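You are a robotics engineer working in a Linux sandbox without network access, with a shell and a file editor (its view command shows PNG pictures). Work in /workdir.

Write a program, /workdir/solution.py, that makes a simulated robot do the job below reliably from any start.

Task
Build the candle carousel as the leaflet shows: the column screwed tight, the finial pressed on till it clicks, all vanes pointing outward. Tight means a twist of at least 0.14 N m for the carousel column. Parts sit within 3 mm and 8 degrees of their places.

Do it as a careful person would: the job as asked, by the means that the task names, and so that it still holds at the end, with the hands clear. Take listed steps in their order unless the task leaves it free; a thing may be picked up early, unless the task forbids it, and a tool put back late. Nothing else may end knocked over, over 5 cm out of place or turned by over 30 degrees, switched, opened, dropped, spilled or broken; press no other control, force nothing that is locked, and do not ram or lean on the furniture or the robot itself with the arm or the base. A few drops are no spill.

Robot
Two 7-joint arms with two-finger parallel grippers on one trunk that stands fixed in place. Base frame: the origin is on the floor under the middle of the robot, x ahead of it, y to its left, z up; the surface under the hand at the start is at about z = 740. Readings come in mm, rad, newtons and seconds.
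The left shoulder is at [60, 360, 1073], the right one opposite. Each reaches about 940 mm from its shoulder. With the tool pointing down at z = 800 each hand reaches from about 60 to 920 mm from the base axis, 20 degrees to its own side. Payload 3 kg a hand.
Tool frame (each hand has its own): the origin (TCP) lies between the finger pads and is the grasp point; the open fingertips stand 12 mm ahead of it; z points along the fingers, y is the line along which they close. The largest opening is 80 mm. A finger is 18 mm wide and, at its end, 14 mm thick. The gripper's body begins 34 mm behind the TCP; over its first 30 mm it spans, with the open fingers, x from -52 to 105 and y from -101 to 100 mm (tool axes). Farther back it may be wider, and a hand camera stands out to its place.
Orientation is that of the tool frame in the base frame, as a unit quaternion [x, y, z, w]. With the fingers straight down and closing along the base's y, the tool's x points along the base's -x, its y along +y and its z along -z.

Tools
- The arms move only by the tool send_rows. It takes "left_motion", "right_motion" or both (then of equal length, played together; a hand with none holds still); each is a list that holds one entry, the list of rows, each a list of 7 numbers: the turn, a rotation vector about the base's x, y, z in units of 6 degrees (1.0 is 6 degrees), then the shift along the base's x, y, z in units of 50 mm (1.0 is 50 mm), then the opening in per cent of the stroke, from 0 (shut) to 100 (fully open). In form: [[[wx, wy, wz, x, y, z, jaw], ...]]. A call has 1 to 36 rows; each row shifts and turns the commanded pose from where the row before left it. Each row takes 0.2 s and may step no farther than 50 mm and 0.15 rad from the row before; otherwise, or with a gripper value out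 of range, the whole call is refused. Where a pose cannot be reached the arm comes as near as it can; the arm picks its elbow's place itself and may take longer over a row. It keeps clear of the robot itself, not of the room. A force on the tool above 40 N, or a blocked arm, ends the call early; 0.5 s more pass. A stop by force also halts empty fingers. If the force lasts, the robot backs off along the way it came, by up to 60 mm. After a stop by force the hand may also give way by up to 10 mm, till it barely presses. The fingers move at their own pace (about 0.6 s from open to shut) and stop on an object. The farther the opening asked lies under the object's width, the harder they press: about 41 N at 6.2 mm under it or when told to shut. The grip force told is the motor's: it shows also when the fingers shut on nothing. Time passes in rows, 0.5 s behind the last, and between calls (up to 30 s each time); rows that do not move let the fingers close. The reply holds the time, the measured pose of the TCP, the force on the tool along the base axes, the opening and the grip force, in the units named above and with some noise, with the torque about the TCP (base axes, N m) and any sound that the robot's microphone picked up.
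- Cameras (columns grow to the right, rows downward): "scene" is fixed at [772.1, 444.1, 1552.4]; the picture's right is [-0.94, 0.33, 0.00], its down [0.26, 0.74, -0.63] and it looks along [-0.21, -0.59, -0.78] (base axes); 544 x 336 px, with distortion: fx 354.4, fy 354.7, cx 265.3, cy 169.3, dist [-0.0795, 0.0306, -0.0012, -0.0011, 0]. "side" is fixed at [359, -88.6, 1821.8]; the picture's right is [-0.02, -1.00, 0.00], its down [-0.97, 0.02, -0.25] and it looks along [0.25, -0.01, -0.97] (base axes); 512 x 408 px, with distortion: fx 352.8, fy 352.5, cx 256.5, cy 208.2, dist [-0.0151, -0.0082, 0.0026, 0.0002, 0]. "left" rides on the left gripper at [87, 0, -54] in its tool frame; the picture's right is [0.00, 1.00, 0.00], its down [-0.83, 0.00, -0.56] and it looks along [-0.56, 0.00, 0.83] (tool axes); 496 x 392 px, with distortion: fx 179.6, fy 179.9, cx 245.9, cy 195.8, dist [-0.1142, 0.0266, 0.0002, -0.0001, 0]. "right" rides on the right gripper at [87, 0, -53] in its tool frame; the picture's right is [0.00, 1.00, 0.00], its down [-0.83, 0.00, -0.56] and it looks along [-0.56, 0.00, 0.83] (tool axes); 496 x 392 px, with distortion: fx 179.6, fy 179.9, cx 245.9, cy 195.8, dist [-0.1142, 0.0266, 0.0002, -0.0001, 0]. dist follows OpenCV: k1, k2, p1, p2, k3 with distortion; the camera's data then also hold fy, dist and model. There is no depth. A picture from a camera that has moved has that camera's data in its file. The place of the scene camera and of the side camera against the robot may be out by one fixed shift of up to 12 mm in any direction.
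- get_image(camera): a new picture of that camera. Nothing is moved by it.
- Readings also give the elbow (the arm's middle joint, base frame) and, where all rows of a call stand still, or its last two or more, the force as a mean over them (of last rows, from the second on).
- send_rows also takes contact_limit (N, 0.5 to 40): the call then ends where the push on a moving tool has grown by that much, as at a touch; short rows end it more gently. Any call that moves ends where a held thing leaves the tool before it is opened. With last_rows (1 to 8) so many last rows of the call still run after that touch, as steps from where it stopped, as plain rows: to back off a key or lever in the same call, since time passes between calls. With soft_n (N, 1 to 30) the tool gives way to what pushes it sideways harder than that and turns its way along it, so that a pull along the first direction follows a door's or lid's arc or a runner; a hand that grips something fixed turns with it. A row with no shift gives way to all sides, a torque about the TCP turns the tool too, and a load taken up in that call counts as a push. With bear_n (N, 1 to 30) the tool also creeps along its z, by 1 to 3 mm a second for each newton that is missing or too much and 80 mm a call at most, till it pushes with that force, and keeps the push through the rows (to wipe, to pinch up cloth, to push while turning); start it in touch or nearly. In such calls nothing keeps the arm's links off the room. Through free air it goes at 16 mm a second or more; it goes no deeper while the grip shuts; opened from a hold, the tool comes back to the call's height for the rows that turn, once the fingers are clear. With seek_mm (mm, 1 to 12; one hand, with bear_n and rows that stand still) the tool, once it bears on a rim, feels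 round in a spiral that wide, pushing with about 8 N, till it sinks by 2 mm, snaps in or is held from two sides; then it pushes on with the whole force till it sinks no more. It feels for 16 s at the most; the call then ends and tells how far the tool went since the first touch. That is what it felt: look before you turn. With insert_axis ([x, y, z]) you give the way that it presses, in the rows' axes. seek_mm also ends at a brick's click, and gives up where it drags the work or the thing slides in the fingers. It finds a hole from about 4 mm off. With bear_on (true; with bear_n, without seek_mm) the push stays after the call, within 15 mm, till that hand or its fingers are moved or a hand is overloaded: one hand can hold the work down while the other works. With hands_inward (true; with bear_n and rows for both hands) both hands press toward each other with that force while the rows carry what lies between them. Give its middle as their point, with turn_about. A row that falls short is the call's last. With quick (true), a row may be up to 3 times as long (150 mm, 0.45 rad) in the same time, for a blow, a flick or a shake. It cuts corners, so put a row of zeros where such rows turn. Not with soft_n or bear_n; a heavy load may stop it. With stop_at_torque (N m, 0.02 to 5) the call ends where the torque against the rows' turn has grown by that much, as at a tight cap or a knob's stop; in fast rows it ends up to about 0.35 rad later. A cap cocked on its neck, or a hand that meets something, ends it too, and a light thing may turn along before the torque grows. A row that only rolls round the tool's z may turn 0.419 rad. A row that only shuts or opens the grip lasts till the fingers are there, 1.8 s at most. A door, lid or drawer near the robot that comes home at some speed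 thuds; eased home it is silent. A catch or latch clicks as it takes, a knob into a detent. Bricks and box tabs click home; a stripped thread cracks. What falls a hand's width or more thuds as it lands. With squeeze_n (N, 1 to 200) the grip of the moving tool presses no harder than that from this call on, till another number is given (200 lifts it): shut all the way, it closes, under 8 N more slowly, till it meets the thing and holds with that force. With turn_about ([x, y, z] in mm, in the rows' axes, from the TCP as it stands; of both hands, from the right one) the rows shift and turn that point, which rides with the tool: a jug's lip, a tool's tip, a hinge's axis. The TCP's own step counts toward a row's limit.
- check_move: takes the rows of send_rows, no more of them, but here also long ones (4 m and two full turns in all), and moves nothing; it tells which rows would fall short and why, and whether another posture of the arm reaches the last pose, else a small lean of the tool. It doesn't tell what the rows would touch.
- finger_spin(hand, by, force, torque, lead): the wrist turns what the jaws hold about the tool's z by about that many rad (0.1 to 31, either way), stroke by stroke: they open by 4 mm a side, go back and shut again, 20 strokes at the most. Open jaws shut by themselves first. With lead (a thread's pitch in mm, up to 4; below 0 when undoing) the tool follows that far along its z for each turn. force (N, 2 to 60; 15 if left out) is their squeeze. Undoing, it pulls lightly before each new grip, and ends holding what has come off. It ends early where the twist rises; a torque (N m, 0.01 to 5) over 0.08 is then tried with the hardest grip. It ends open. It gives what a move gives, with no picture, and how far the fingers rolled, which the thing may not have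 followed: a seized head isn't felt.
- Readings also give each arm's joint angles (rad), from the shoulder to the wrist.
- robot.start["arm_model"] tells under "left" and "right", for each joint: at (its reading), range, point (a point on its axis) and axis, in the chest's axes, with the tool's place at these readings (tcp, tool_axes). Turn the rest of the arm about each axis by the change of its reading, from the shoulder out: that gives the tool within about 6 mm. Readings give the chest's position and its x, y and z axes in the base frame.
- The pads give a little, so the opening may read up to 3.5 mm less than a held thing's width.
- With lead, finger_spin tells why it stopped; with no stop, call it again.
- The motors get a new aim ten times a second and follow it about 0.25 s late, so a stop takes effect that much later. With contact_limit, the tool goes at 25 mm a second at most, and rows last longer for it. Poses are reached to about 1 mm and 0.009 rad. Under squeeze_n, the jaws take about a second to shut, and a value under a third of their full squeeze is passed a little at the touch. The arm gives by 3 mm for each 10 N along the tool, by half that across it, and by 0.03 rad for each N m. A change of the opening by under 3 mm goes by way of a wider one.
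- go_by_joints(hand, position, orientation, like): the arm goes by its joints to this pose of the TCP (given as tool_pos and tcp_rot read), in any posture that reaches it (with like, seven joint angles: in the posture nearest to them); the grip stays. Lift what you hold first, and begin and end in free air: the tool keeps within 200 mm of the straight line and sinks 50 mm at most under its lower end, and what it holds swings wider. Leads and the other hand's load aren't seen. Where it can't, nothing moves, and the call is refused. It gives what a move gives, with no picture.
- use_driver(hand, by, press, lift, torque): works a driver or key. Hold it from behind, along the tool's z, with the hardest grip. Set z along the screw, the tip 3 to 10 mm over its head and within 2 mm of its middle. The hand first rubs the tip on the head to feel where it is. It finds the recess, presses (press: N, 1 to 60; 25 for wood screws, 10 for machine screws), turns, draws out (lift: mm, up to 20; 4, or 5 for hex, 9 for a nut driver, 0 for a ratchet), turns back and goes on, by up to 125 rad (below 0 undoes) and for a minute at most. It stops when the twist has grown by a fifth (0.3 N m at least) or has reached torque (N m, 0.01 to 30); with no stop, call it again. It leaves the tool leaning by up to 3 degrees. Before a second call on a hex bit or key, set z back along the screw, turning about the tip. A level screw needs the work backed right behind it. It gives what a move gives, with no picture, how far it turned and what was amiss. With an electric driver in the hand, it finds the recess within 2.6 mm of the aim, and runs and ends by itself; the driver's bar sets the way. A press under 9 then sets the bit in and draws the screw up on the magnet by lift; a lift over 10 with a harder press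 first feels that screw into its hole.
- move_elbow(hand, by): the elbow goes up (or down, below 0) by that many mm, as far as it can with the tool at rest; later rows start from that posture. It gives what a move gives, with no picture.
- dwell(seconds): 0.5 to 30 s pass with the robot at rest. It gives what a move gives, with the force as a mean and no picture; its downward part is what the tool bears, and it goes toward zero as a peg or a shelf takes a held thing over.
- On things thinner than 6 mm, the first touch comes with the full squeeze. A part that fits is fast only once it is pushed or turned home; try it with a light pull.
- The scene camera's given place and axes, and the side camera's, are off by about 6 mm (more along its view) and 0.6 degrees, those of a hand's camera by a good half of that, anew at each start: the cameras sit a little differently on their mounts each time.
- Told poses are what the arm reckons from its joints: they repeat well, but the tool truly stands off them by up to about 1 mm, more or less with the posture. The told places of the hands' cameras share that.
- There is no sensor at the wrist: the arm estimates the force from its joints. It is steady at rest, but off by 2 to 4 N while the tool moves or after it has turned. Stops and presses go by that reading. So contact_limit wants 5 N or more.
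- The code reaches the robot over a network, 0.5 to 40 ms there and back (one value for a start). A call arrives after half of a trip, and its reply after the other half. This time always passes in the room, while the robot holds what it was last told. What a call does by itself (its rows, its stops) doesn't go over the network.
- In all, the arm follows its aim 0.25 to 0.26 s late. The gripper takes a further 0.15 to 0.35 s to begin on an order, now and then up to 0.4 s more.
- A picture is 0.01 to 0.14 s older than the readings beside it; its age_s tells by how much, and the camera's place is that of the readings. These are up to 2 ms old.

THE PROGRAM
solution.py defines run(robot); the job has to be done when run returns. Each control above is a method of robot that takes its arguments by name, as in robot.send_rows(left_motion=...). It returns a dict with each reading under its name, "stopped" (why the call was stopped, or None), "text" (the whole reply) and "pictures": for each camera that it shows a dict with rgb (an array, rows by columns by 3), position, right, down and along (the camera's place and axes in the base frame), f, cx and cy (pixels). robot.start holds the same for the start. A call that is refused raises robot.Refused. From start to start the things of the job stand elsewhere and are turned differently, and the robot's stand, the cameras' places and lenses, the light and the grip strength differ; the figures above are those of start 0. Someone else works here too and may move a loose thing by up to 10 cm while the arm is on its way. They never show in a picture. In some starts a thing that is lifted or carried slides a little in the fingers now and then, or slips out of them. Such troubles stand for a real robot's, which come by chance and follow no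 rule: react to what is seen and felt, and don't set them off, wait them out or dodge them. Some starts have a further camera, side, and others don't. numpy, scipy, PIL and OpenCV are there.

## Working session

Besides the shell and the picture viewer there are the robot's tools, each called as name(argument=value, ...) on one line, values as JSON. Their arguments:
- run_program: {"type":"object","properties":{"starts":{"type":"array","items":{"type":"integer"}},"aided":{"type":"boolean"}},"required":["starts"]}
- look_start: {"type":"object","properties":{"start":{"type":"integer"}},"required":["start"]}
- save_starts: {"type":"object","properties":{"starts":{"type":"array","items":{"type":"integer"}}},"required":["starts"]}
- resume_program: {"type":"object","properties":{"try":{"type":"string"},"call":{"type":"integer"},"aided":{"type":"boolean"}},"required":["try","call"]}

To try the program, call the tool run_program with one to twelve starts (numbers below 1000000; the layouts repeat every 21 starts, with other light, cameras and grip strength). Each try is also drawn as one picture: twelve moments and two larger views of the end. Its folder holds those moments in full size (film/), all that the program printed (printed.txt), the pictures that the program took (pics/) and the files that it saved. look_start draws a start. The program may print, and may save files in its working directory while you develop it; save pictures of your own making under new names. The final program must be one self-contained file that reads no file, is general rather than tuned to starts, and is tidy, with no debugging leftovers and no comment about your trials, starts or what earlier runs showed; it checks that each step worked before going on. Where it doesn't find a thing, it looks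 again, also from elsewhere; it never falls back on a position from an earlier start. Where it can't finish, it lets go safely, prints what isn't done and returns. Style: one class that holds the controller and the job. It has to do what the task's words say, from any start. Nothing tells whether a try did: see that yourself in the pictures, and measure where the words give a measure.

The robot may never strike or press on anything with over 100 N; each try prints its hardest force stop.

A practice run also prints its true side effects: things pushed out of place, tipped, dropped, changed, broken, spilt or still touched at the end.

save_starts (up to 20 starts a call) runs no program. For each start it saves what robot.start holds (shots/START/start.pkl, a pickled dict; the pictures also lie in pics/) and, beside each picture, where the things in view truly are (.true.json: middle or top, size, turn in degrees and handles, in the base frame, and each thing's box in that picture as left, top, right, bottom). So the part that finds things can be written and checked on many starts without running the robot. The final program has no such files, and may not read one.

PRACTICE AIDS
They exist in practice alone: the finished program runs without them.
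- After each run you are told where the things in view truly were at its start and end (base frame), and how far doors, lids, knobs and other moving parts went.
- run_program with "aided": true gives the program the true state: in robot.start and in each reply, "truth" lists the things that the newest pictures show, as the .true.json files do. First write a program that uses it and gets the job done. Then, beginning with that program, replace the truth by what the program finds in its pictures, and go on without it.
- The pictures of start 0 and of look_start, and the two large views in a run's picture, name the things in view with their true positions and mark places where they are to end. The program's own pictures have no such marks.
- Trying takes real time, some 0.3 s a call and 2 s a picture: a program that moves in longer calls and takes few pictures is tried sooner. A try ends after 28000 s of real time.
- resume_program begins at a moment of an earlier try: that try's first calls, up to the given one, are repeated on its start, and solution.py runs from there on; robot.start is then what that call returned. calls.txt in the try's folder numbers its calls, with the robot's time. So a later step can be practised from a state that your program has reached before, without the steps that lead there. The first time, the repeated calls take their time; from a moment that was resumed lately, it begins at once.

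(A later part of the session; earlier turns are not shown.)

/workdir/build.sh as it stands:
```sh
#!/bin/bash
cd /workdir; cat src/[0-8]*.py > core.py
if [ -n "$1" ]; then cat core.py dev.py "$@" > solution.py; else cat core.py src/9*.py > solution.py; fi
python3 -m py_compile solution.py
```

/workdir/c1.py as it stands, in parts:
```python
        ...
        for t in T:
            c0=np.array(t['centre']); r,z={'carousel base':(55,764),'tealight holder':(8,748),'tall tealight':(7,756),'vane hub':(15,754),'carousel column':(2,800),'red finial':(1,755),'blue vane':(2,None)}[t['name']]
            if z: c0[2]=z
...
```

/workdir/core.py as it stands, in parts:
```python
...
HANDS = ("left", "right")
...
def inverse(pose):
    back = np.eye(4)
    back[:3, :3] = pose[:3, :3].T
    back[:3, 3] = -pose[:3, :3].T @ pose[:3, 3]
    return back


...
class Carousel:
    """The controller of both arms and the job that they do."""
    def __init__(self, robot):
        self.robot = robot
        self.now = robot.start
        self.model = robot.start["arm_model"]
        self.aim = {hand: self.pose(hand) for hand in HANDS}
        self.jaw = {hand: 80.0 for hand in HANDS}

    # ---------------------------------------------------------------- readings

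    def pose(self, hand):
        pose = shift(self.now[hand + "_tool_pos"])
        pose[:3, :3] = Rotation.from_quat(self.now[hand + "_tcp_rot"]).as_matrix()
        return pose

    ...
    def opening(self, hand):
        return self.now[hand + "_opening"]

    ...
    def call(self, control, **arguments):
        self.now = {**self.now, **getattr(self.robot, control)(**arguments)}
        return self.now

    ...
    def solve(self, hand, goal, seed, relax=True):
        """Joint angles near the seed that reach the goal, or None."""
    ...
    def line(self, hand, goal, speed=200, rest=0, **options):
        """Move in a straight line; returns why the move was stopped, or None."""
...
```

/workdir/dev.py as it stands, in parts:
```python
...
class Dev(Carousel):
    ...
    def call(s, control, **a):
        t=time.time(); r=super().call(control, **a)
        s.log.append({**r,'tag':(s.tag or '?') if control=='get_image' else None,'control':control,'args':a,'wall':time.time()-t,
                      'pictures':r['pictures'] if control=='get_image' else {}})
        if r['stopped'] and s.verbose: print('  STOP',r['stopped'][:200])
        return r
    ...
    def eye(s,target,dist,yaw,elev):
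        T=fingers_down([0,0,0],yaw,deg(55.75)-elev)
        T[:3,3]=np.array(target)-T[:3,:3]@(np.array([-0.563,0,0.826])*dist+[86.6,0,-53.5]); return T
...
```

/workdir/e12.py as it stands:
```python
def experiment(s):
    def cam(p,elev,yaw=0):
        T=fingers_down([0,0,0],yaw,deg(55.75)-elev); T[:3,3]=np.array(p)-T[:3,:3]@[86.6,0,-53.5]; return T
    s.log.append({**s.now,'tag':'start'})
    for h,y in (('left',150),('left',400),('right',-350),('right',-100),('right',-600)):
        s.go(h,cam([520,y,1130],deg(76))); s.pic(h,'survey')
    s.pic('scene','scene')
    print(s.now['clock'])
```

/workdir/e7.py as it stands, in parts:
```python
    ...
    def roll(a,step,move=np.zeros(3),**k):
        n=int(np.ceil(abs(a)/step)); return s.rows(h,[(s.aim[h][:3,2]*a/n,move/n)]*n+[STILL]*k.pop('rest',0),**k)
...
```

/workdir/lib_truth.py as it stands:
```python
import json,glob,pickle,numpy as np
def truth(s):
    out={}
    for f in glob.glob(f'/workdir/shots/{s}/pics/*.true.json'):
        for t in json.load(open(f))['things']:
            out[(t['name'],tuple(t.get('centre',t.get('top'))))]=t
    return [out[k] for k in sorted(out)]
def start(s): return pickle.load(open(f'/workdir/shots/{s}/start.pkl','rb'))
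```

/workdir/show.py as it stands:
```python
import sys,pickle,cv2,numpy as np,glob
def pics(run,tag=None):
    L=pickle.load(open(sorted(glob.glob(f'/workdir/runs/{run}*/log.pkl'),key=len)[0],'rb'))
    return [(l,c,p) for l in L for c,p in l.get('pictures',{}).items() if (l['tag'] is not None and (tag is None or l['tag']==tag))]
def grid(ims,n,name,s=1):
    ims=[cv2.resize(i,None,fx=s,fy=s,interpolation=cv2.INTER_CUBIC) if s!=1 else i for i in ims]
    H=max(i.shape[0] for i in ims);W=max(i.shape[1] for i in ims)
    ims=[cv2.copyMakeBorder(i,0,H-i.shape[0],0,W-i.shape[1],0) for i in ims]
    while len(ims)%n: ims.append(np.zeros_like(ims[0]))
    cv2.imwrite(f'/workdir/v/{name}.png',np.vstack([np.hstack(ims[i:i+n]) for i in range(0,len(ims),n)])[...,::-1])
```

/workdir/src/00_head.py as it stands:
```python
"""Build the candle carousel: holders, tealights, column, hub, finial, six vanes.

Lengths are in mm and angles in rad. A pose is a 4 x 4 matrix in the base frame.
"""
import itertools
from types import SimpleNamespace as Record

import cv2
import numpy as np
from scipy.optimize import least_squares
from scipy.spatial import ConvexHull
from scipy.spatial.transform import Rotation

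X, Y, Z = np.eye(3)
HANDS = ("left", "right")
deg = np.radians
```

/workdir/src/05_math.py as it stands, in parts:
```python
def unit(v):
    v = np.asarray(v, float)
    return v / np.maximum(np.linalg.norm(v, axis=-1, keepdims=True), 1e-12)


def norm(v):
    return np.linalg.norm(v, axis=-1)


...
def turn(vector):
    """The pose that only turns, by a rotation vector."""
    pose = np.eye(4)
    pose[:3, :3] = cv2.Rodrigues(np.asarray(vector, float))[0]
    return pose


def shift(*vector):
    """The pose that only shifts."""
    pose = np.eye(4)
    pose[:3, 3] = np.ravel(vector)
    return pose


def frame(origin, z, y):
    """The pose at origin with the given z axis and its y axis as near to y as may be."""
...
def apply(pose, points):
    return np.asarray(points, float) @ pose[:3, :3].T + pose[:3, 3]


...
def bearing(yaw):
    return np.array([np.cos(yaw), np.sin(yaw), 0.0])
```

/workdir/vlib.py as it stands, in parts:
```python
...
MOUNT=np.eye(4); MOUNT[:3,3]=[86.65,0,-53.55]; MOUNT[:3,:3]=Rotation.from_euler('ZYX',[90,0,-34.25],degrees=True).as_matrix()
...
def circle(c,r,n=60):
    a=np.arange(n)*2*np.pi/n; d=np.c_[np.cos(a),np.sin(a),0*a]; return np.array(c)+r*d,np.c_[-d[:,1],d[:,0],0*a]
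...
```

View /workdir/v/a.png

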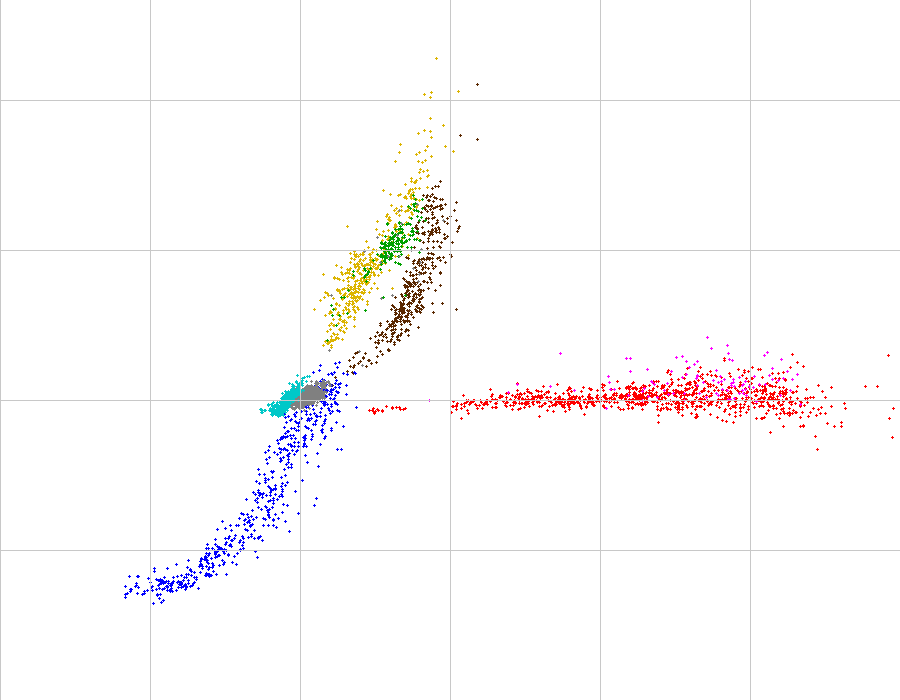

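```bash
cd /workdir
cat > src/02_const.py <<'EOF'
TABLE = 740.0
STILL = (np.zeros(3), np.zeros(3))
STRAIGHTEST_ELBOW = 0.7
EOF
cat > src/06_shapes.py <<'EOF'


# ---------------------------------------------------------------------- shapes

def box(x, y, z):
    return np.array(list(itertools.product(x, y, z)), float)


def lathe(*profile, sides=36):
    """The corners of a turned solid, from its (radius, height) pairs."""
    return np.array([radius * bearing(yaw) + height * Z for radius, height in profile
                     for yaw in np.arange(sides) * 2 * np.pi / sides])


def thin(points, spacing):
    """One point for each cell of a grid."""
    return points[np.unique(np.round(points / spacing), axis=0, return_index=True)[1]]


def along(start, end, step):
    count = max(1, int(norm(end - start) / step))
    return start + (end - start) * ((np.arange(count) + 0.5) / count)[:, None]


def solid(corners, step=2.5):
    """A convex solid: its planes, points on its skin, and edges as (point, tangent, two normals)."""
    hull = ConvexHull(corners)
    normals, edges, skin = hull.equations[:, :3], [], [corners]
    for face, (triangle, neighbours) in enumerate(zip(hull.simplices, hull.neighbors)):
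        for k, neighbour in enumerate(neighbours):
            start, end = corners[np.delete(triangle, k)]
            if neighbour > face and normals[face] @ normals[neighbour] < 0.9999:
                edges += [(point, unit(end - start), normals[face], normals[neighbour])
                          for point in along(start, end, step)]
        a, b, c = corners[triangle]
        skin += [along(point, c, step) for point in along(a, b, step)]
    edges = np.array(edges)
    middle = (corners.min(0) + corners.max(0)) / 2
    return Record(corners=corners, planes=thin(hull.equations, 1e-3), edges=edges, middle=middle,
                  radius=norm(corners - middle).max(), skin=thin(np.vstack([edges[:, 0], *skin]), 1.4 * step))


def engraving(corners, step=2.0):
    """The edges of an opening in a face that looks up."""
    return np.array([(point, unit(end - start), Z, Z) for start, end in zip(corners, np.roll(corners, 1, 0))
                     for point in along(start, end, step)])


def shape(name, tint, solids, tinted=None, marks=(), fold=0, rests=(np.eye(4),)):
    """A kind of thing. It looks the same fold times in a turn about its z (0: always)."""
    tinted = range(len(solids)) if tinted is None else tinted
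    groups = [part.edges for part in solids] + list(marks)
    owner = np.concatenate([np.full(len(edges), i) for i, edges in enumerate(groups)])
    corners = np.vstack([part.corners for part in solids])
    coloured = np.vstack([solids[i].corners for i in tinted])
    size = norm(np.ptp(coloured, axis=0))
    return Record(name=name, tint=tint, solids=solids, edges=np.concatenate(groups), owner=owner,
                  tinted=np.isin(owner, tinted), corners=corners, core=spread(coloured, 26), size=size,
                  middle=(coloured.min(0) + coloured.max(0)) / 2, fold=fold, rests=rests,
                  skin=np.vstack([part.skin for part in solids]))


def spread(points, count):
    """So many of the points, as far from each other as may be."""
    chosen, gap = [], norm(points - points.mean(0))
    for _ in range(min(count, len(points))):
        chosen.append(points[np.argmax(gap)])
        gap = norm(points[:, None] - np.array(chosen)).min(1)
    return np.array(chosen)


BASE_TOP = 24.0
RECESSES = [turn(Z * deg(120 * k)) @ shift(58, 0, BASE_TOP - 4) for k in range(3)]
SLOTS = [turn(Z * deg(60 * k)) @ shift(32, 0, 2) for k in range(6)]
BLADE = shift(0, 0, 24) @ turn(X * deg(35))
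BLADE_OUTLINE = (6, 3.7), (51.1, 15), (55.2, 15.8), (59.3, 15), (64.8, 8.4), (68, 2.7)

BASE = shape("base", "brown", [solid(lathe((92, 0), (92, BASE_TOP), sides=96), 5), solid(lathe((4, BASE_TOP), (4, 36), sides=8))],
             tinted=[0], marks=[engraving(apply(place, lathe((23, 4)))) for place in RECESSES], fold=3)
HOLDER = shape("holder", "red", [solid(lathe((22, 0), (22, 13)))], marks=[engraving(lathe((20, 13)))])
TEALIGHT = shape("tealight", "white", [solid(lathe((19, 0), (19, 15))), solid(lathe((18.9, 14.9), (18.9, 15)))], tinted=[1])
COLUMN = shape("column", "pale", [solid(lathe(*profile, sides=20)) for profile in (
    [(18, 0), (19, 7), (16.8, 15), (11, 22)], [(11, 22), (11, 82)],
    [(11, 82), (13.7, 85), (13.7, 113), (7, 119)], [(2.9, 119), (2.9, 141)])], tinted=[0, 1, 2])
HUB = shape("hub", "pale", [solid(lathe((42.5, 0), (42.5, 14), sides=60)), solid(lathe((9, 14), (9, 36), sides=20)),
                            solid(lathe((3, 36), (3, 44), sides=10))],
            marks=[engraving(apply(place, box([-5.4, 5.4], [-3.9, 3.9], [12])[[0, 1, 3, 2]])) for place in SLOTS], fold=6)
FINIAL = shape("finial", "red", [solid(lathe((9, 0), (9, 10), sides=20)),
                                 solid(lathe((9, 10), (10.5, 12.6), (9.6, 21), (7, 27.6), (1, 37), sides=20))])
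VANE = shape("vane", "blue", [solid(box([-5, 5], [-3.5, 3.5], [0, 12]), 2), solid(box([-7, 7], [-6, 6], [12, 40]), 2),
                              solid(apply(BLADE, np.vstack([box([x], [-y, y], [-1, 1]) for x, y in BLADE_OUTLINE])), 2)],
             fold=1)
RACK = shape("rack", "pale", [solid(box([-100, 100], [-70, 70], [0, 17]), 5)], fold=2)

CAMERA_MOUNT = shift(86.65, 0, -53.55) @ turn(Z * deg(90)) @ turn(X * deg(-34.25))


def gripper(opening):
    """The hand as boxes (low corner, high corner) in the tool frame; the camera's come last."""
    boxes = []
    for side in (-1, 1):
        boxes.append([[-9, side * opening / 2, -10], [9, side * (opening / 2 + 14), 12]])
        boxes.append([[-10.5, side * (opening / 2 + 2), -34], [10.5, side * (opening / 2 + 27), -10]])
    boxes += [[[-31, -102, -100], [31, 102, -34]], [[-53, -40, -100], [-30, 40, -36]],
              [[-50, -50, -200], [50, 50, -100]],
              [[30, -12, -105], [75, 12, -55]], [[64, -20, -80], [106, 20, -34]]]
    return np.sort(boxes, axis=1)
EOF
cat > src/07_optics.py <<'EOF'


# ---------------------------------------------------------------------- optics

def project(view, points):
    """The pixels of points in the base frame; what the lens can't show goes far outside."""
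    local = (points - view.pose[:3, 3]) @ view.pose[:3, :3]
    depth = np.maximum(local[..., 2], 1.0)
    x, y = local[..., 0] / depth, local[..., 1] / depth
    k1, k2, p1, p2, k3 = view.dist
    r2 = np.minimum(x * x + y * y, 6.0)
    radial = 1 + r2 * (k1 + r2 * (k2 + r2 * k3))
    return np.stack([x * radial + 2 * p1 * x * y + p2 * (r2 + 2 * x * x),
                     y * radial + 2 * p2 * x * y + p1 * (r2 + 2 * y * y)], -1) * view.focal + view.centre


def onto_level(view, pixels, height):
    """Where the rays through the pixels meet a level plane."""
    lens = np.array([[view.focal[0], 0, view.centre[0]], [0, view.focal[1], view.centre[1]], [0, 0, 1]])
    flat = cv2.undistortPoints(np.float32(pixels)[:, None], lens, np.array(view.dist))[:, 0]
    rays = np.c_[flat, np.ones(len(flat))] @ view.pose[:3, :3].T
    return view.pose[:3, 3] + rays * ((height - view.pose[2, 3]) / np.minimum(rays[:, 2:], -1e-3))


def sample(image, pixels, outside=0.0, method=cv2.INTER_LINEAR):
    flat = np.float32(np.clip(pixels, -99, 9999)).reshape(-1, 2)
    padded = np.resize(flat, (len(flat) // 1000 + 1, 1000, 2))
    values = cv2.remap(image, padded, None, method, borderValue=(outside,) * 3)
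    return values.reshape(-1, *image.shape[2:])[:len(flat)].reshape(*pixels.shape[:-1], *image.shape[2:])


def ramp(value, low, high):
    return np.clip((value - low) / (high - low), 0, 1).astype(np.float32)


def tints(rgb):
    """How far each pixel has each colour, judged against the grey of the table."""
    log = np.log(cv2.GaussianBlur(rgb, (0, 0), 0.6) + 0.025)
    chroma = log[..., :2] - log[..., 1:]
    some = chroma[:320:4, ::4].reshape(-1, 2)
    grey = np.array([0.1, 0.09])
    for tolerance in (0.25, 0.15, 0.08, 0.08):
        grey = np.median(np.vstack([grey, some[norm(some - grey) < tolerance]]), axis=0)
    a, b = np.moveaxis(chroma - grey, -1, 0)
    light = log.mean(2)
    neutral = 1 - ramp(np.hypot(a, b), 0.12, 0.2)
    weight = neutral * (np.arange(len(rgb)) < 320)[:, None]
    for _ in range(3):
        total, count = (cv2.GaussianBlur(cv2.resize(layer, None, fx=0.125, fy=0.125, interpolation=cv2.INTER_AREA), (0, 0), 6)
                        for layer in (weight * light, weight))
        glow = light - cv2.resize(total / (count + 1e-9), light.shape[::-1])
        weight = weight * (1.02 - ramp(np.abs(glow), 0.1, 0.25))
    wood = ramp(np.minimum(1.5 * a, b), 0.08, 0.2)
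    return {"blue": ramp(-b - 0.3 * a, 0.06, 0.28), "red": ramp(a - 2 * np.abs(b), 0.1, 0.35),
            "pale": wood * ramp(b - 1.2 * a, -0.05, 0.05), "brown": wood * ramp(1.6 * a - b, -0.05, 0.1),
            "white": neutral * ramp(glow, 0.06, 0.22), "table": neutral * ramp(glow, -1.2, -0.8)}


def screened(eye, points, part, grow):
    """Which points a convex solid hides from the eye; all in the solid's frame."""
    rays = points - eye
    nearest = np.clip(rays @ (part.middle - eye) / np.sum(rays * rays, 1), 0, 1)
    hidden = norm(eye + nearest[:, None] * rays - part.middle) < part.radius + grow
    if hidden.any():
        height = part.planes[:, :3] @ eye + part.planes[:, 3] - grow
        slope = rays[hidden] @ part.planes[:, :3].T
        crossing = -height / np.where(np.abs(slope) < 1e-9, 1e-9, slope)
        enter, leave = np.where(slope < 0, crossing, 0).max(1), np.where(slope >= 0, crossing, 1).min(1)
        hidden[hidden] = np.maximum(enter, 0) < np.minimum(leave, 1)
    return hidden


def strongest_edges(view, pixels, normals, reach, tint, outline):
    """Search along the normals: the offset of the best edge, and its contrast."""
    steps = np.arange(-reach - 2, reach + 2.01, 0.25)
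    path = pixels[:, None] + steps[:, None] * normals[:, None]
    sideways = (normals[:, ::-1] * [-1, 1])[:, None]
    profile = sum(sample(view.rgb, path + k * sideways, method=cv2.INTER_CUBIC) for k in (-1, 0, 1)) / 3
    slope = norm(profile[:, 6:] - profile[:, :-6])
    colour = sample(view.tints[tint], path)
    fading = np.where(outline[:, None], np.maximum(colour[:, :-16] - colour[:, 16:], 0), 0)
    rows = np.arange(len(pixels))
    best = np.argmax(slope[:, 5:-5] * (0.2 + fading), 1) + 5
    window = slope[rows[:, None], best[:, None] + np.arange(-5, 6)]
    window = np.maximum(window - 0.4 * window[:, 5:6], 0)
    offset = steps[3:-3][best] + 0.25 * (window @ np.arange(-5, 6)) / (window.sum(1) + 1e-9)
    return offset, slope[rows, best] / (profile.mean((1, 2)) + 0.05)
EOF
python3 - <<'EOF'
import time
exec(open('/workdir/src/00_head.py').read()+open('/workdir/src/02_const.py').read()+open('/workdir/src/05_math.py').read())
t=time.time(); exec(open('/workdir/src/06_shapes.py').read()+open('/workdir/src/07_optics.py').read()); print(time.time()-t)
for k in (BASE,HOLDER,TEALIGHT,COLUMN,HUB,FINIAL,VANE,RACK): print(k.name,len(k.edges),len(k.skin),[len(s.planes) for s in k.solids])
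from vlib import MOUNT; print(abs(MOUNT-CAMERA_MOUNT).max())
from show import *
ims=[]
for run,tag,i in(('016_start4','survey',0),('016_start6','survey',3),('014','own',2),('013','rack',0)):
    rgb=pics(run,tag)[i][2]['rgb']; t=time.time(); T=tints(np.float32(rgb/255)); print(time.time()-t)
    o=sum(T[k][...,None]*np.array(c) for k,c in dict(blue=(0,0,255),red=(255,0,0),pale=(230,230,0),brown=(0,140,0),white=(180,180,180),table=(70,70,70)).items())
    ims+=[rgb[:330],np.uint8(np.clip(o,0,255))[:330]]
grid(ims,4,'a',1)
EOF
```

```text
0.3632066249847412
base 840 1424 [98, 10]
holder 288 422 [38]
tealight 396 447 [38, 38]
column 1400 1241 [62, 22, 62, 22]
hub 766 1472 [62, 22, 12]
finial 420 244 [22, 82]
vane 322 637 [6, 6, 14]
rack 284 1314 [6]
2.220446049250313e-16
0.026050567626953125
0.0180361270904541
0.018146038055419922
0.013313531875610352
```

View /workdir/v/a.png

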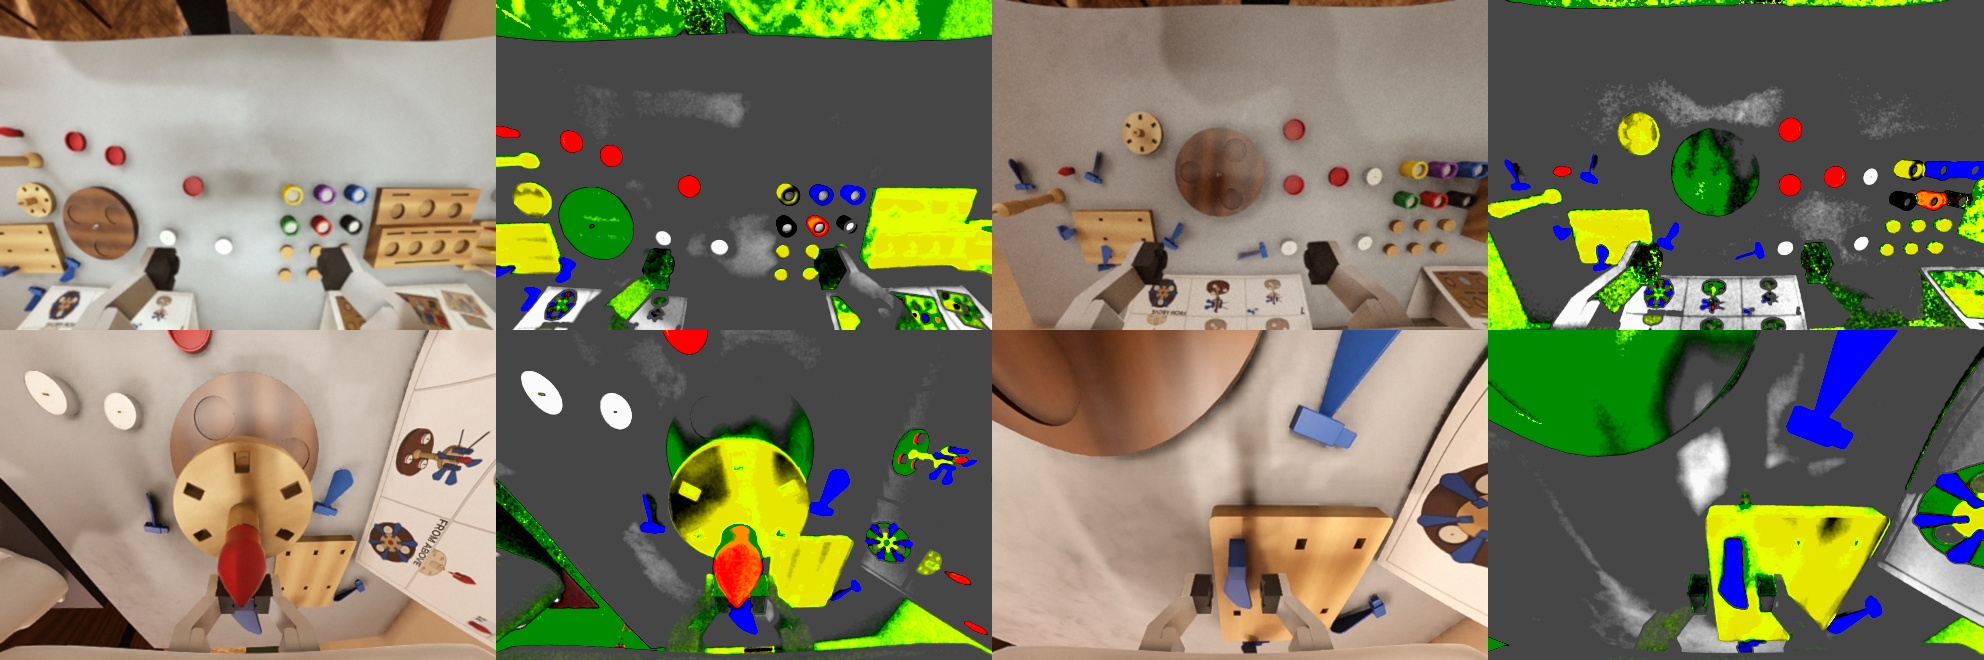

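```bash
cd /workdir; python3 - <<'EOF'
p='src/07_optics.py'; s=open(p).read()
a=s.index('    wood = ramp('); b=s.index('def screened')
s=s[:a]+'''    return {"blue": ramp(0.15 * ramp(-glow, 0.4, 1.0) - b, 0.08, 0.28), "red": ramp(a - 2 * np.abs(b), 0.1, 0.35),
            "pale": ramp(b, 0.09, 0.2) * ramp(b - 1.2 * a, -0.05, 0.05) * ramp(a, -0.05, 0.02),
            "brown": ramp(np.minimum(a, 1.5 * b), 0.06, 0.16) * ramp(1.6 * a - b, -0.05, 0.1),
            "white": neutral * ramp(glow, 0.06, 0.22), "table": neutral * ramp(glow, -1.2, -0.8)}


'''+s[b:]
open(p,'w').write(s)
p='src/10_motion.py'; s=open(p).read()
s=s.replace('''        self.jaw = {hand: 80.0 for hand in HANDS}
''','''        self.jaw = {hand: 80.0 for hand in HANDS}
        self.camera_error = {hand: np.zeros(3) for hand in HANDS}
        self.random = np.random.default_rng(0)
        self.things = []
''')
open(p,'w').write(s)
EOF
cat > src/20_vision.py <<'EOF'
    # ------------------------------------------------------------------ vision

    def develop(self, hand, picture):
        """A picture with its camera's true place and with what may stand in its way."""
        axes = np.transpose([picture[key] for key in ("right", "down", "along")])
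        tool = self.pose(hand)
        tool[:3, :3] = Rotation.from_matrix(axes @ CAMERA_MOUNT[:3, :3].T).as_matrix()
        other = OTHER[hand]
        blinds = [(tool, solid(box(*part.T), 100)) for part in gripper(self.opening(hand))[:5]]
        blinds += [(self.pose(other), solid(box(*part.T), 100)) for part in gripper(self.opening(other))]
        rgb = np.float32(picture["rgb"] / 255)
        return Record(hand=hand, rgb=rgb, tints=tints(rgb), tool=tool, blinds=blinds,
                      pose=tool @ shift(self.camera_error[hand]) @ CAMERA_MOUNT, dist=picture["dist"],
                      focal=np.array([picture["f"], picture["fy"]]), centre=np.array([picture["cx"], picture["cy"]]))

    def look(self, hand):
        return self.develop(hand, self.call("get_image", camera=hand)["pictures"][hand])

    def calibrate(self, hand, view):
        """Find how the camera sits on its mount from where it sees the hand's own dark pads."""
        half = self.opening(hand) / 2
        sides = np.array([[1, 1, 1], [1, -1, 1]])[:, None]
        on = [(9, 7.5, -3), (9, 7.5, 2), (9, 7.5, 8), (9, 3, 8), (-6, 3, -4.5), (-6, 7, -4.5), (0, 7, -4.5)]
        beside = [(9, 11, -3), (9, 11, 2), (9, 11, 8), (9, 4, 13), (9, 7, 13), (-10, 4, -6.5), (-10, 7, -6.5)]
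        trials = box(np.arange(-8, 9), np.arange(-8, 9), np.arange(-12, 13, 2))
        light = np.log(cv2.GaussianBlur(view.rgb.mean(2), (0, 0), 1) + 0.04)
        dark, bright = (sample(light, project(view, apply(view.tool, trials[:, None] + (
            (points + half * Y) * sides).reshape(-1, 3)))).mean(1) for points in (on, beside))
        edges = [((x, y, z), Y, X, X) for x, z in ((7.3, 11), (-9, -5.08)) for y in np.linspace(3.5, 7, 5)]
        edges += [((9, 9.3, z), Z, X, X) for z in np.linspace(-3, 7, 10)]
        edges = np.array(edges, float) + [half * Y, 0 * Y, 0 * Y, 0 * Y]
        edges = np.concatenate([edges, edges * [1, -1, 1]])
        pads = Record(tint="table", solids=[], edges=edges, owner=np.zeros(len(edges)),
                      tinted=np.zeros(len(edges), bool), middle=np.zeros(3))
        seen = Record(kind=pads, pose=view.tool @ shift(trials[np.argmax(bright - dark)]))
        self.fit(seen, [Record(**{**vars(view), "blinds": []})], [9, 9, 9, 1e-5, 1e-5, 1e-5], (3, 2, 1.5, 1.5))
        self.camera_error[hand] = self.camera_error[hand] - apply(inverse(view.tool), seen.pose[:3, 3])

    def blinds(self, view, ignored):
        return view.blinds + [(thing.pose, part) for thing in self.things if thing is not ignored
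                              for part in thing.kind.solids]

    def in_sight(self, view, points, ignored=None):
        pixels = project(view, points)
        seen = np.all((pixels > 4) & (pixels < np.array(view.rgb.shape[1::-1]) - 5), 1)
        for pose, part in self.blinds(view, ignored):
            if seen.any():
                back = inverse(pose)
                seen[seen] = ~screened(apply(back, view.pose[:3, 3]), apply(back, points[seen]), part, 0.5)
        return seen

    def edges(self, thing, view):
        """The thing's edges that the view shows, with normals in the picture that point outward."""
        kind, eye = thing.kind, apply(inverse(thing.pose), view.pose[:3, 3])
        points, tangents, first, second = np.moveaxis(kind.edges, 1, 0)
        rays = unit(eye - points)
        facing = np.sum(rays * first, 1), np.sum(rays * second, 1)
        outline = facing[0] * facing[1] <= 0
        sharp = (np.sum(first * second, 1) < 0.6) | (kind.owner >= len(kind.solids))
        shown = outline | (sharp & (np.minimum(*facing) > 0.2))
        for i, part in enumerate(kind.solids):
            others = shown & (kind.owner != i) & (part.radius > 0)
            shown[others] = ~screened(eye, points[others] + 0.3 * rays[others], part, -0.1)
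        outline &= kind.tinted
        expected = np.sum(shown & outline)
        shown[shown] = self.in_sight(view, apply(thing.pose, points[shown] + 2 * rays[shown]), thing)
        outward = np.cross(tangents, rays)
        tangents = tangents * np.where(np.sum(outward * (first + second), 1) < 0, -1, 1)[:, None]
        points, ahead = apply(thing.pose, points[shown]), apply(thing.pose, (points + 0.1 * tangents)[shown])
        pixels = project(view, points)
        normals = unit(project(view, ahead) - pixels)[:, ::-1] * [-1, 1]
        return Record(points=points, pixels=pixels, normals=normals, outline=outline[shown], expected=expected,
                      marked=kind.owner[shown] >= len(kind.solids))

    def fit(self, thing, views, slack, reaches=(6, 6, 3, 3, 1.5, 1.5), axes=np.eye(3)):
        """Move a thing's pose until its edges lie on those of the pictures.

        slack tells how far it may shift along and turn about each of the axes.
        """
        scale = np.kron(np.eye(2), axes) * slack
        gone = np.zeros(6)
        for reach in reaches:
            middle = apply(thing.pose, thing.kind.middle)
            slopes, offsets = [np.zeros((0, 6))], [np.zeros(0)]
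            for view in views:
                edges = self.edges(thing, view)
                if len(edges.points):
                    offset, contrast = strongest_edges(view, edges.pixels, edges.normals, reach, thing.kind.tint, edges.outline)
                    moved = project(view, edges.points[:, None] + 0.1 * np.eye(3)) - edges.pixels[:, None]
                    slope = 10 * np.sum(moved * edges.normals[:, None], 2)
                    slopes.append(np.c_[slope, np.cross(edges.points - middle, slope)][contrast > 0.08] @ scale)
                    offsets.append(offset[contrast > 0.08])
            slopes, offsets, step = np.vstack(slopes), np.concatenate(offsets), np.zeros(6)
            for width in (reach, reach / 2, reach / 3, reach / 4, reach / 4):
                weights = 1 / (width ** 2 + (offsets - slopes @ step) ** 2) / 4
                step = np.linalg.solve(slopes.T @ (slopes * weights[:, None]) + np.eye(6),
                                       slopes.T @ (weights * offsets) - gone)
            gone += step
            move, rotation = (scale @ step).reshape(2, 3)
            thing.pose = shift(middle + move) @ turn(rotation) @ shift(-middle) @ thing.pose

    def judge(self, thing, views):
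        """How well the pictures bear a pose out: by colour, by edges, and by the marks alone."""
        colour, edge, marked, expected = [], [], [], []
        for view in views:
            edges = self.edges(thing, view)
            expected.append(edges.expected)
            if len(edges.points):
                pixels, normals = edges.pixels[edges.outline], edges.normals[edges.outline]
                tint = view.tints[thing.kind.tint]
                colour += list(sample(tint, pixels - 1.2 * normals) * (1 - sample(tint, pixels + 2.2 * normals)))
                offset, contrast = strongest_edges(view, edges.pixels, edges.normals, 1.5, thing.kind.tint, edges.outline)
                found = ramp(contrast, 0.04, 0.2) * (1 - ramp(np.abs(offset), 0.3, 1.2))
                edge += list(found[edges.outline])
                marked += list(found[edges.marked])
        count = max(len(colour), 0.5 * max(expected), 1)
        return Record(colour=sum(colour) / count, edge=sum(edge) / count, marks=sum(marked) / max(len(marked), 10),
                      score=(sum(colour) + sum(edge)) / count / 2)

    def covered(self, view):
        """The pixels taken up by the hands and by known things."""
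        mask = np.zeros(view.rgb.shape[:2], np.uint8)
        for pose, part in self.blinds(view, None):
            points = np.vstack([part.corners, part.edges[:, 0]]) if len(part.corners) > 8 else part.corners
            if len(points) == 8:
                points = (points[:, None, None] + (points[None, :, None] - points[:, None, None]) * np.linspace(0, 0.5, 9)[:, None]).reshape(-1, 3)
            points = apply(pose, points)
            points = points[unit(points - view.pose[:3, 3]) @ view.pose[:3, 2] > 0.3]
            if len(points) > 2:
                cv2.fillConvexPoly(mask, cv2.convexHull(np.int32(project(view, points) * 8)), 1, shift=3)
        return cv2.dilate(mask, np.ones((3, 3), np.uint8)) > 0

    def misfit(self, kind, poses, fields):
        """A rough cost for many poses: the corners should lie in the colour, the outermost on its border."""
        points = np.einsum("nij,kj->nki", poses[:, :3, :3], kind.core) + poses[:, None, :3, 3]
        total, weight = 0.0, 0.0
        for view, field in fields:
            pixels = project(view, points).astype(np.float32)
            outside, inside, hidden = np.moveaxis(sample(field, pixels, 1.0), -1, 0)
            extreme = np.argmax(pixels @ COMPASS, 1)
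            share = 1 - hidden.mean(1)
            loose = np.take_along_axis((inside + outside) * (1 - hidden), extreme, 1).mean(1)
            total = total + (outside * (1 - hidden)).mean(1) + loose
            weight = weight + share
        return (total + 0.5) / (weight + 0.1)

    def discover(self, kind, views, count, area, tumbled=False):
        """Find up to count new things of a kind where area(points) holds; the best come first."""
        found, tried = [], []
        for _ in range(2 * count + 3):
            fields, seeds = [], [np.zeros((0, 3))]
            height = np.mean([apply(rest, kind.middle)[2] for rest in kind.rests]) + TABLE
            for view in views:
                hidden = self.covered(view)
                mask = (view.tints[kind.tint] > 0.5) & ~hidden
                pixels = np.argwhere(cv2.blur(np.float32(mask), (3, 3)) > 0.6)[::2, ::-1]
                spots = onto_level(view, pixels, height) if len(pixels) else seeds[0]
                seeds.append(spots[area(spots)])
                if len(seeds[-1]):
                    size = 0.15 * kind.size * view.focal[0] / np.median(norm(seeds[-1] - view.pose[:3, 3]))
                    outside, inside = (np.minimum(cv2.distanceTransform(np.uint8(side), cv2.DIST_L2, 3) / size, 1)
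                                       for side in (~(mask | hidden), mask))
                    fields.append((view, np.dstack([outside, inside, np.float32(hidden)])))
            seeds = thin(np.vstack(seeds), kind.size / 6)
            for place in tried:
                seeds = seeds[norm(seeds[:, :2] - place[:2]) > kind.size / 3]
            if not len(seeds):
                break
            thing = self.best_match(kind, seeds, fields, tumbled)
            if thing.score > PLAUSIBLE and area(apply(thing.pose, kind.middle)):
                found.append(thing)
                self.things.append(thing)
                if len(found) == count:
                    break
            else:
                tried.append(thing.seed)
        return found

    def best_match(self, kind, seeds, fields, tumbled):
        """Try many poses about the most promising seed, improve them by chance steps, and fit the best."""
        yaws = np.arange(0, 2 * np.pi, deg(20))
        rests = np.array([turn(Z * yaw) @ rest for rest in kind.rests
                          for yaw in (yaws if kind.fold in (1, 2) or rest[2, 2] < 0.9 else [0])])
        rests[:, :2, 3] = -(rests[:, :2, :3] @ kind.middle)
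        poses = np.tile(rests, (len(seeds), 1, 1))
        places = np.repeat(seeds * [1, 1, 0] + TABLE * Z, len(rests), 0)
        poses[:, :3, 3] += places
        costs = self.misfit(kind, poses, fields)
        seed = places[np.argmin(costs)]
        fields = sorted(fields, key=lambda pair: self.misfit(kind, poses[[np.argmin(costs)]], [pair])[0])[:4]
        near = norm(places - seed) < 0.5 * kind.size
        poses = poses[near][np.argsort(costs[near])[:120]]
        freedom = np.array([1, 1, 0, 0, 0, 1.0])
        if tumbled:
            others = np.tile(np.eye(4), (2000, 1, 1))
            others[:, :3, :3] = Rotation.random(len(others), self.random).as_matrix()
            others[:, :3, 3] = seed + self.random.normal([0, 0, 22], [10, 10, 8], (len(others), 3)) - others[:, :3, :3] @ kind.middle
            poses, freedom = np.concatenate([poses, others]), np.ones(6)
        for keep, size in ((240, 1), (120, 0.8), (60, 0.6), (40, 0.45), (24, 0.3), (16, 0.2), (16, 0.1)):
            poses = poses[np.argsort(self.misfit(kind, poses, fields))[:keep]]
            for _ in range(2 if tumbled else 1):
                steps = self.random.normal(size=(len(poses), (1500 if tumbled else 600) // keep, 6)) * size * freedom
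                steps[:, 0] = 0
                children = np.repeat(poses[:, None], steps.shape[1], 1).reshape(-1, 4, 4)
                steps = steps.reshape(-1, 6)
                children[:, :3, 3] += children[:, :3, :3] @ kind.middle + 0.05 * kind.size * steps[:, :3]
                children[:, :3, :3] = Rotation.from_rotvec(0.25 * steps[:, 3:]).as_matrix() @ children[:, :3, :3]
                children[:, :3, 3] -= children[:, :3, :3] @ kind.middle
                best = np.argmin(self.misfit(kind, children, fields).reshape(len(poses), -1), 1)
                poses = children.reshape(len(poses), -1, 4, 4)[np.arange(len(poses)), best]
        views, matches = [view for view, _ in fields], []
        for pose in poses[np.argsort(self.misfit(kind, poses, fields))]:
            if len(matches) < 4 and all(apart(kind, pose, match.first) > 0.12 * kind.size for match in matches):
                match = Record(kind=kind, pose=pose, first=pose, seed=seed)
                self.fit(match, views, FREE if tumbled else RESTING, (4, 3, 2, 1.5))
                match.score = self.judge(match, views).score
                matches.append(match)
        return max(matches, key=lambda match: match.score)

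EOF
cat >> src/02_const.py <<'EOF'
OTHER = {"left": "right", "right": "left"}
COMPASS = np.float32([np.cos(np.arange(10) * np.pi / 5), np.sin(np.arange(10) * np.pi / 5)])
PLAUSIBLE = 0.5

# How far a fit may move a pose: along x, y, z and about them.
FREE = [10, 10, 10, 0.3, 0.3, 0.3]
RESTING = [10, 10, 0.3, 0.003, 0.003, 0.3]
EOF
cat >> src/06_shapes.py <<'EOF'


def apart(kind, one, other):
    """How far two poses of a thing differ, a turn that doesn't show left aside."""
    points = kind.core if kind.fold == 1 else np.array([kind.middle - Z * kind.size / 2, kind.middle + Z * kind.size / 2])
    return norm(apply(one, points) - apply(other, points)).max()
EOF
python3 - <<'EOF'
p='/workdir/src/06_shapes.py'; s=open(p).read()
s=s.replace('''             fold=1)''','''             fold=1, rests=[lying(VANE_CORNERS, turn(Y * deg(-7)) @ turn(X * deg(90 * side))) for side in (-1, 1)] + [shift(0, 0, 5)])''')
s=s.replace("fold=1, rests=[lying(VANE_CORNERS, turn(Y * deg(-7)) @ turn(X * deg(90 * side))) for side in (-1, 1)] + [shift(0, 0, 5)])","fold=1, rests=[shift(0, 0, 7) @ turn(Y * deg(-7)) @ turn(X * deg(90 * side)) for side in (-1, 1)] + [shift(0, 0, 5)])")
open(p,'w').write(s)
EOF
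cat > off.py <<'EOF'
from core import *
import pickle,glob,time
from show import grid
from lib_truth import truth,start
np.set_printoptions(precision=2, suppress=True, linewidth=170)
NAMES={'base':'carousel base','holder':'tealight holder','tealight':'tall tealight','hub':'vane hub','column':'carousel column','finial':'red finial','vane':'blue vane'}
CENTRE={'base':(0,0,18),'holder':(0,0,6.5),'tealight':(0,0,9.5),'hub':(0,0,22),'column':(0,0,70.5),'finial':(0,0,18.5),'vane':(30.5,0,20),'rack':(0,0,8)}
def load(run): return pickle.load(open(sorted(glob.glob(f'/workdir/runs/{run}*/log.pkl'),key=len)[0],'rb'))
def boot(s):
    st=start(s); c=Carousel(Record(start=st))
    for h in HANDS: c.calibrate(h,c.develop(h,st['pictures'][h]))
    return c
def views(c,L,tag,cam=None):
    V=[]
    for l in L:
        if l['tag']==tag:
            for h,p in l['pictures'].items():
                if h in HANDS and cam in(None,h): c.now={**c.now,**l}; V.append(c.develop(h,p)); V[-1].log=l
    return V
def draw(c,v,things,box=None,s=1,pad=15):
    E=[c.edges(t,v) for t in things]; uv=np.vstack([e.pixels for e in E]+[np.zeros((0,2))]); ol=np.concatenate([e.outline for e in E]+[np.zeros(0,bool)])
    if box is None: box=[0,0,496,330]
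    elif box=='auto': box=[*np.maximum(uv.min(0)-pad,0).astype(int),*(uv.max(0)+pad).astype(int)] if len(uv) else [0,0,50,50]
    elif isinstance(box,int):
        m=np.clip(project(v,apply(things[0].pose,things[0].kind.middle)),box,[496-box,392-box]).astype(int); box=[*(m-box),*(m+box)]
    im=cv2.resize(np.uint8(v.rgb*255)[box[1]:box[3],box[0]:box[2]],None,fx=s,fy=s,interpolation=cv2.INTER_CUBIC)
    for p,o in zip((uv-box[:2]+.5)*s-.5,ol): cv2.circle(im,tuple(np.round(p*16).astype(int).tolist()),9 if s<2 else 13,(0,255,0) if o else (255,0,255),-1,cv2.LINE_AA,4)
    return im
def err(t,T):
    p=apply(t.pose,CENTRE[t.kind.name]); C=[x for x in T if x['name']==NAMES.get(t.kind.name)]
    if not C: return p,None
    x=min(C,key=lambda x:norm(p-x['centre'])); return p-x['centre'],x
EOF
cat > t1.py <<'EOF'
from off import *
import sys
for s in map(int,sys.argv[1:]):
    c=boot(s); V=views(c,load('016_start%d'%s),'survey'); T=truth(s); print(s,c.camera_error)
    area=lambda p:(p[...,0]>290)&(p[...,0]<980)&(p[...,1]>-760)&(p[...,1]<330)
    for k,n in((BASE,1),(RACK,1),(HUB,1),(COLUMN,1),(HOLDER,3),(TEALIGHT,3),(FINIAL,1),(VANE,6)):
        t0=time.time(); F=c.discover(k,V,n,area)
        print('  ',k.name,'%.1fs'%(time.time()-t0),*['%s %.2f'%(err(t,T)[0].round(1),t.score) for t in F])
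grid([draw(c,v,c.things,s=1.5) for v in V[2:]+V[:1]],2,'a')
EOF
./build.sh e12.py; python3 t1.py 0 6
```

```text
0 {'left': array([ 0.13, -0.34,  0.52]), 'right': array([-3.88, -2.07, -0.25])}
   base 0.3s [-1.6 -2.5 -1. ] 0.89
   rack 0.2s [ 689.8 -394.9  748.5] 0.74
   hub 0.3s [-2.1 -2.6 -0.4] 0.64
   column 0.3s [-1.  -2.1 -0.4] 0.77
   holder 0.7s [-2.4 -3.6 -0. ] 0.84 [-1.4 -2.8 -0.3] 0.85 [-1.3 -2.7 -0.1] 0.90
   tealight 2.0s [-1.9 -2.7  1.4] 0.94 [-1.9 -2.2  1. ] 0.93 [-2.2 -2.1  1.2] 0.93
   finial 0.2s [-1.  -2.2  0.8] 0.86
   vane 6.1s [-2.5 -3.  -0.5] 0.84 [-2.8 -2.3  0.1] 0.72 [-1.7 -2.7 -1.6] 0.76 [-1.6 -2.5 -1. ] 0.82
6 {'left': array([-0.01, -5.64,  2.33]), 'right': array([-5.47,  1.45, -0.05])}
   base 0.4s [-2.2 -0.6 -0.5] 0.71
   rack 0.6s [ 725.8 -398.7  747.6] 0.68
   hub 0.3s [-2.3 -1.6 -0.5] 0.51
   column 0.5s [-1.4 -0.6 -1. ] 0.66
   holder 0.6s [-0.2 -0.8 -0.1] 0.68 [-2.  -0.8 -0. ] 0.66 [-2.2  0.1 -0. ] 0.71
   tealight 2.0s [-1.6  0.5  0.5] 0.67
   finial 0.1s [-1.6  0.1  0.5] 0.84
   vane 4.7s [-2.7 -0.1 -1. ] 0.69 [-2.2 -0.5 -1.1] 0.70 [-5.  -2.1 -1.1] 0.54 [-1.9 -9.1 -0.2] 0.63
```

View /workdir/v/a.png

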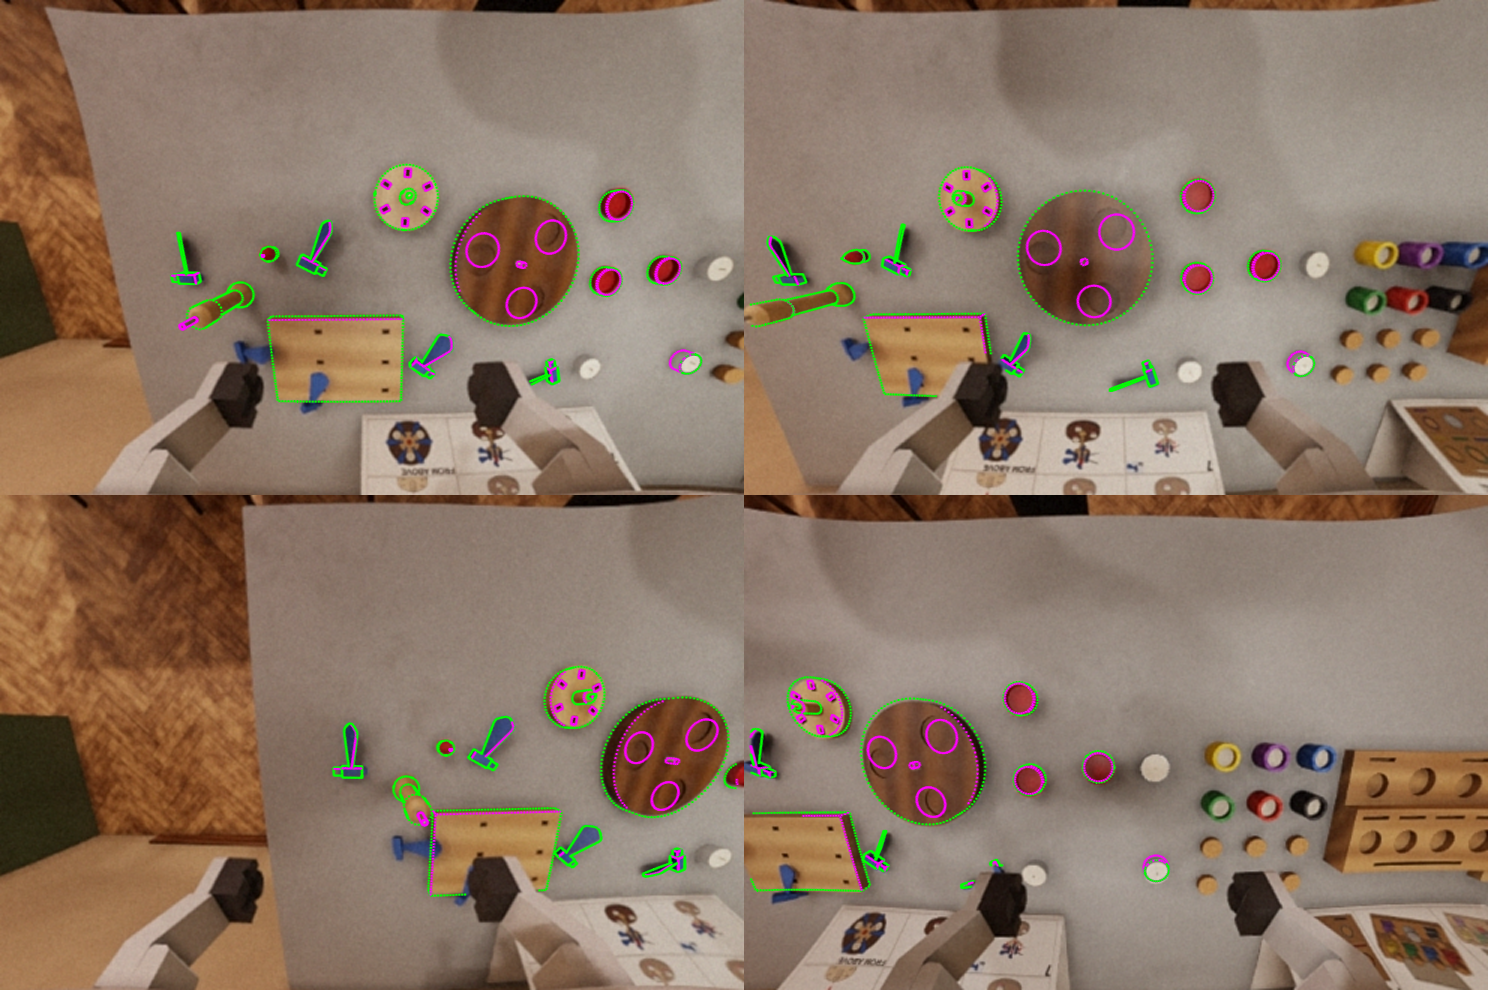

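```bash
cd /workdir
cat > t2.py <<'EOF'
from off import *
from scipy.optimize import minimize
ims=[]
def plane(p): return shift(p[0],p[3],740)@turn(Z*deg(p[1]))@turn(Y*deg(-p[2]))
for s in (0,1,2,5,8,9):
    c=boot(s); L=load('016_start%d'%s); V=views(c,L,'survey')+views(c,L,'start'); T=truth(s); b=[t for t in T if t['name']=='carousel base'][0]['centre']
    G=[]
    for v in V:
        g=np.log(v.rgb.mean(2)+.05); d=cv2.GaussianBlur(g,(0,0),1.2)-cv2.GaussianBlur(g,(0,0),4); G.append(np.dstack([d,np.float32(~c.covered(v)),d]))
    P=box(np.arange(0,300,4),np.arange(-200,200,4),[0])
    def sc(p):
        Q=apply(plane(p),P); A=np.array([sample(g,project(v,Q)) for g,v in zip(G,V)]); w=A[...,1]; d=A[...,0]*w
        return -(d.sum(0)**2-(d*d).sum(0)).sum()/((d*d).sum(0)*np.maximum(w.sum(0)-1,0)).sum()
    p=min(([x,y,l,b[1]] for x in np.arange(b[0]+80,b[0]+260,8) for y in(-6,0,6) for l in(45,52,60,68)),key=sc)
    r=minimize(lambda q:sc([*q,b[1]]),p[:3],method='Nelder-Mead',options=dict(xatol=.1,fatol=1e-3)); print(s,b,r.x,r.fun)
    p=[*r.x,b[1]]; Q=apply(plane(p),box(np.arange(350,-30,-1),np.arange(300,-300,-1),[0])).reshape(380,600,3)
    W=np.array([sample(g,project(v,Q))[...,1] for g,v in zip(G,V)]); I=np.array([sample(v.rgb,project(v,Q)) for v in V])
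    sv=start(s); v=Record(**{k:None for k in 'a'}); pc=sv['pictures']['scene']
    im=np.uint8((I*W[...,None]).sum(0)/(W.sum(0)[...,None]+1e-6)*255).copy()
    for k in range(0,600,50): cv2.line(im,(k,370),(k,380),(255,0,0))
    for k in range(0,380,50): cv2.line(im,(0,k),(10,k),(255,0,0))
    ims.append(im)
grid(ims,3,'a')
EOF
python3 t2.py
```

```text
0 [587.0, -150.0, 758.0] [779.44   0.    60.3 ] -0.8813782334327698
1 [637.0, -150.0, 758.0] [834.23   0.    60.6 ] -0.7864881753921509
2 [654.0, -204.0, 758.0] [873.82   0.    60.9 ] -0.7939286231994629
5 [640.0, -269.0, 758.0] [826.63   0.    60.13] -0.754713773727417
8 [774.0, -52.0, 758.0] [881.94   0.    61.43] -0.8093773126602173
9 [587.0, -150.0, 758.0] [784.67   0.    59.72] -0.8571117520332336
```

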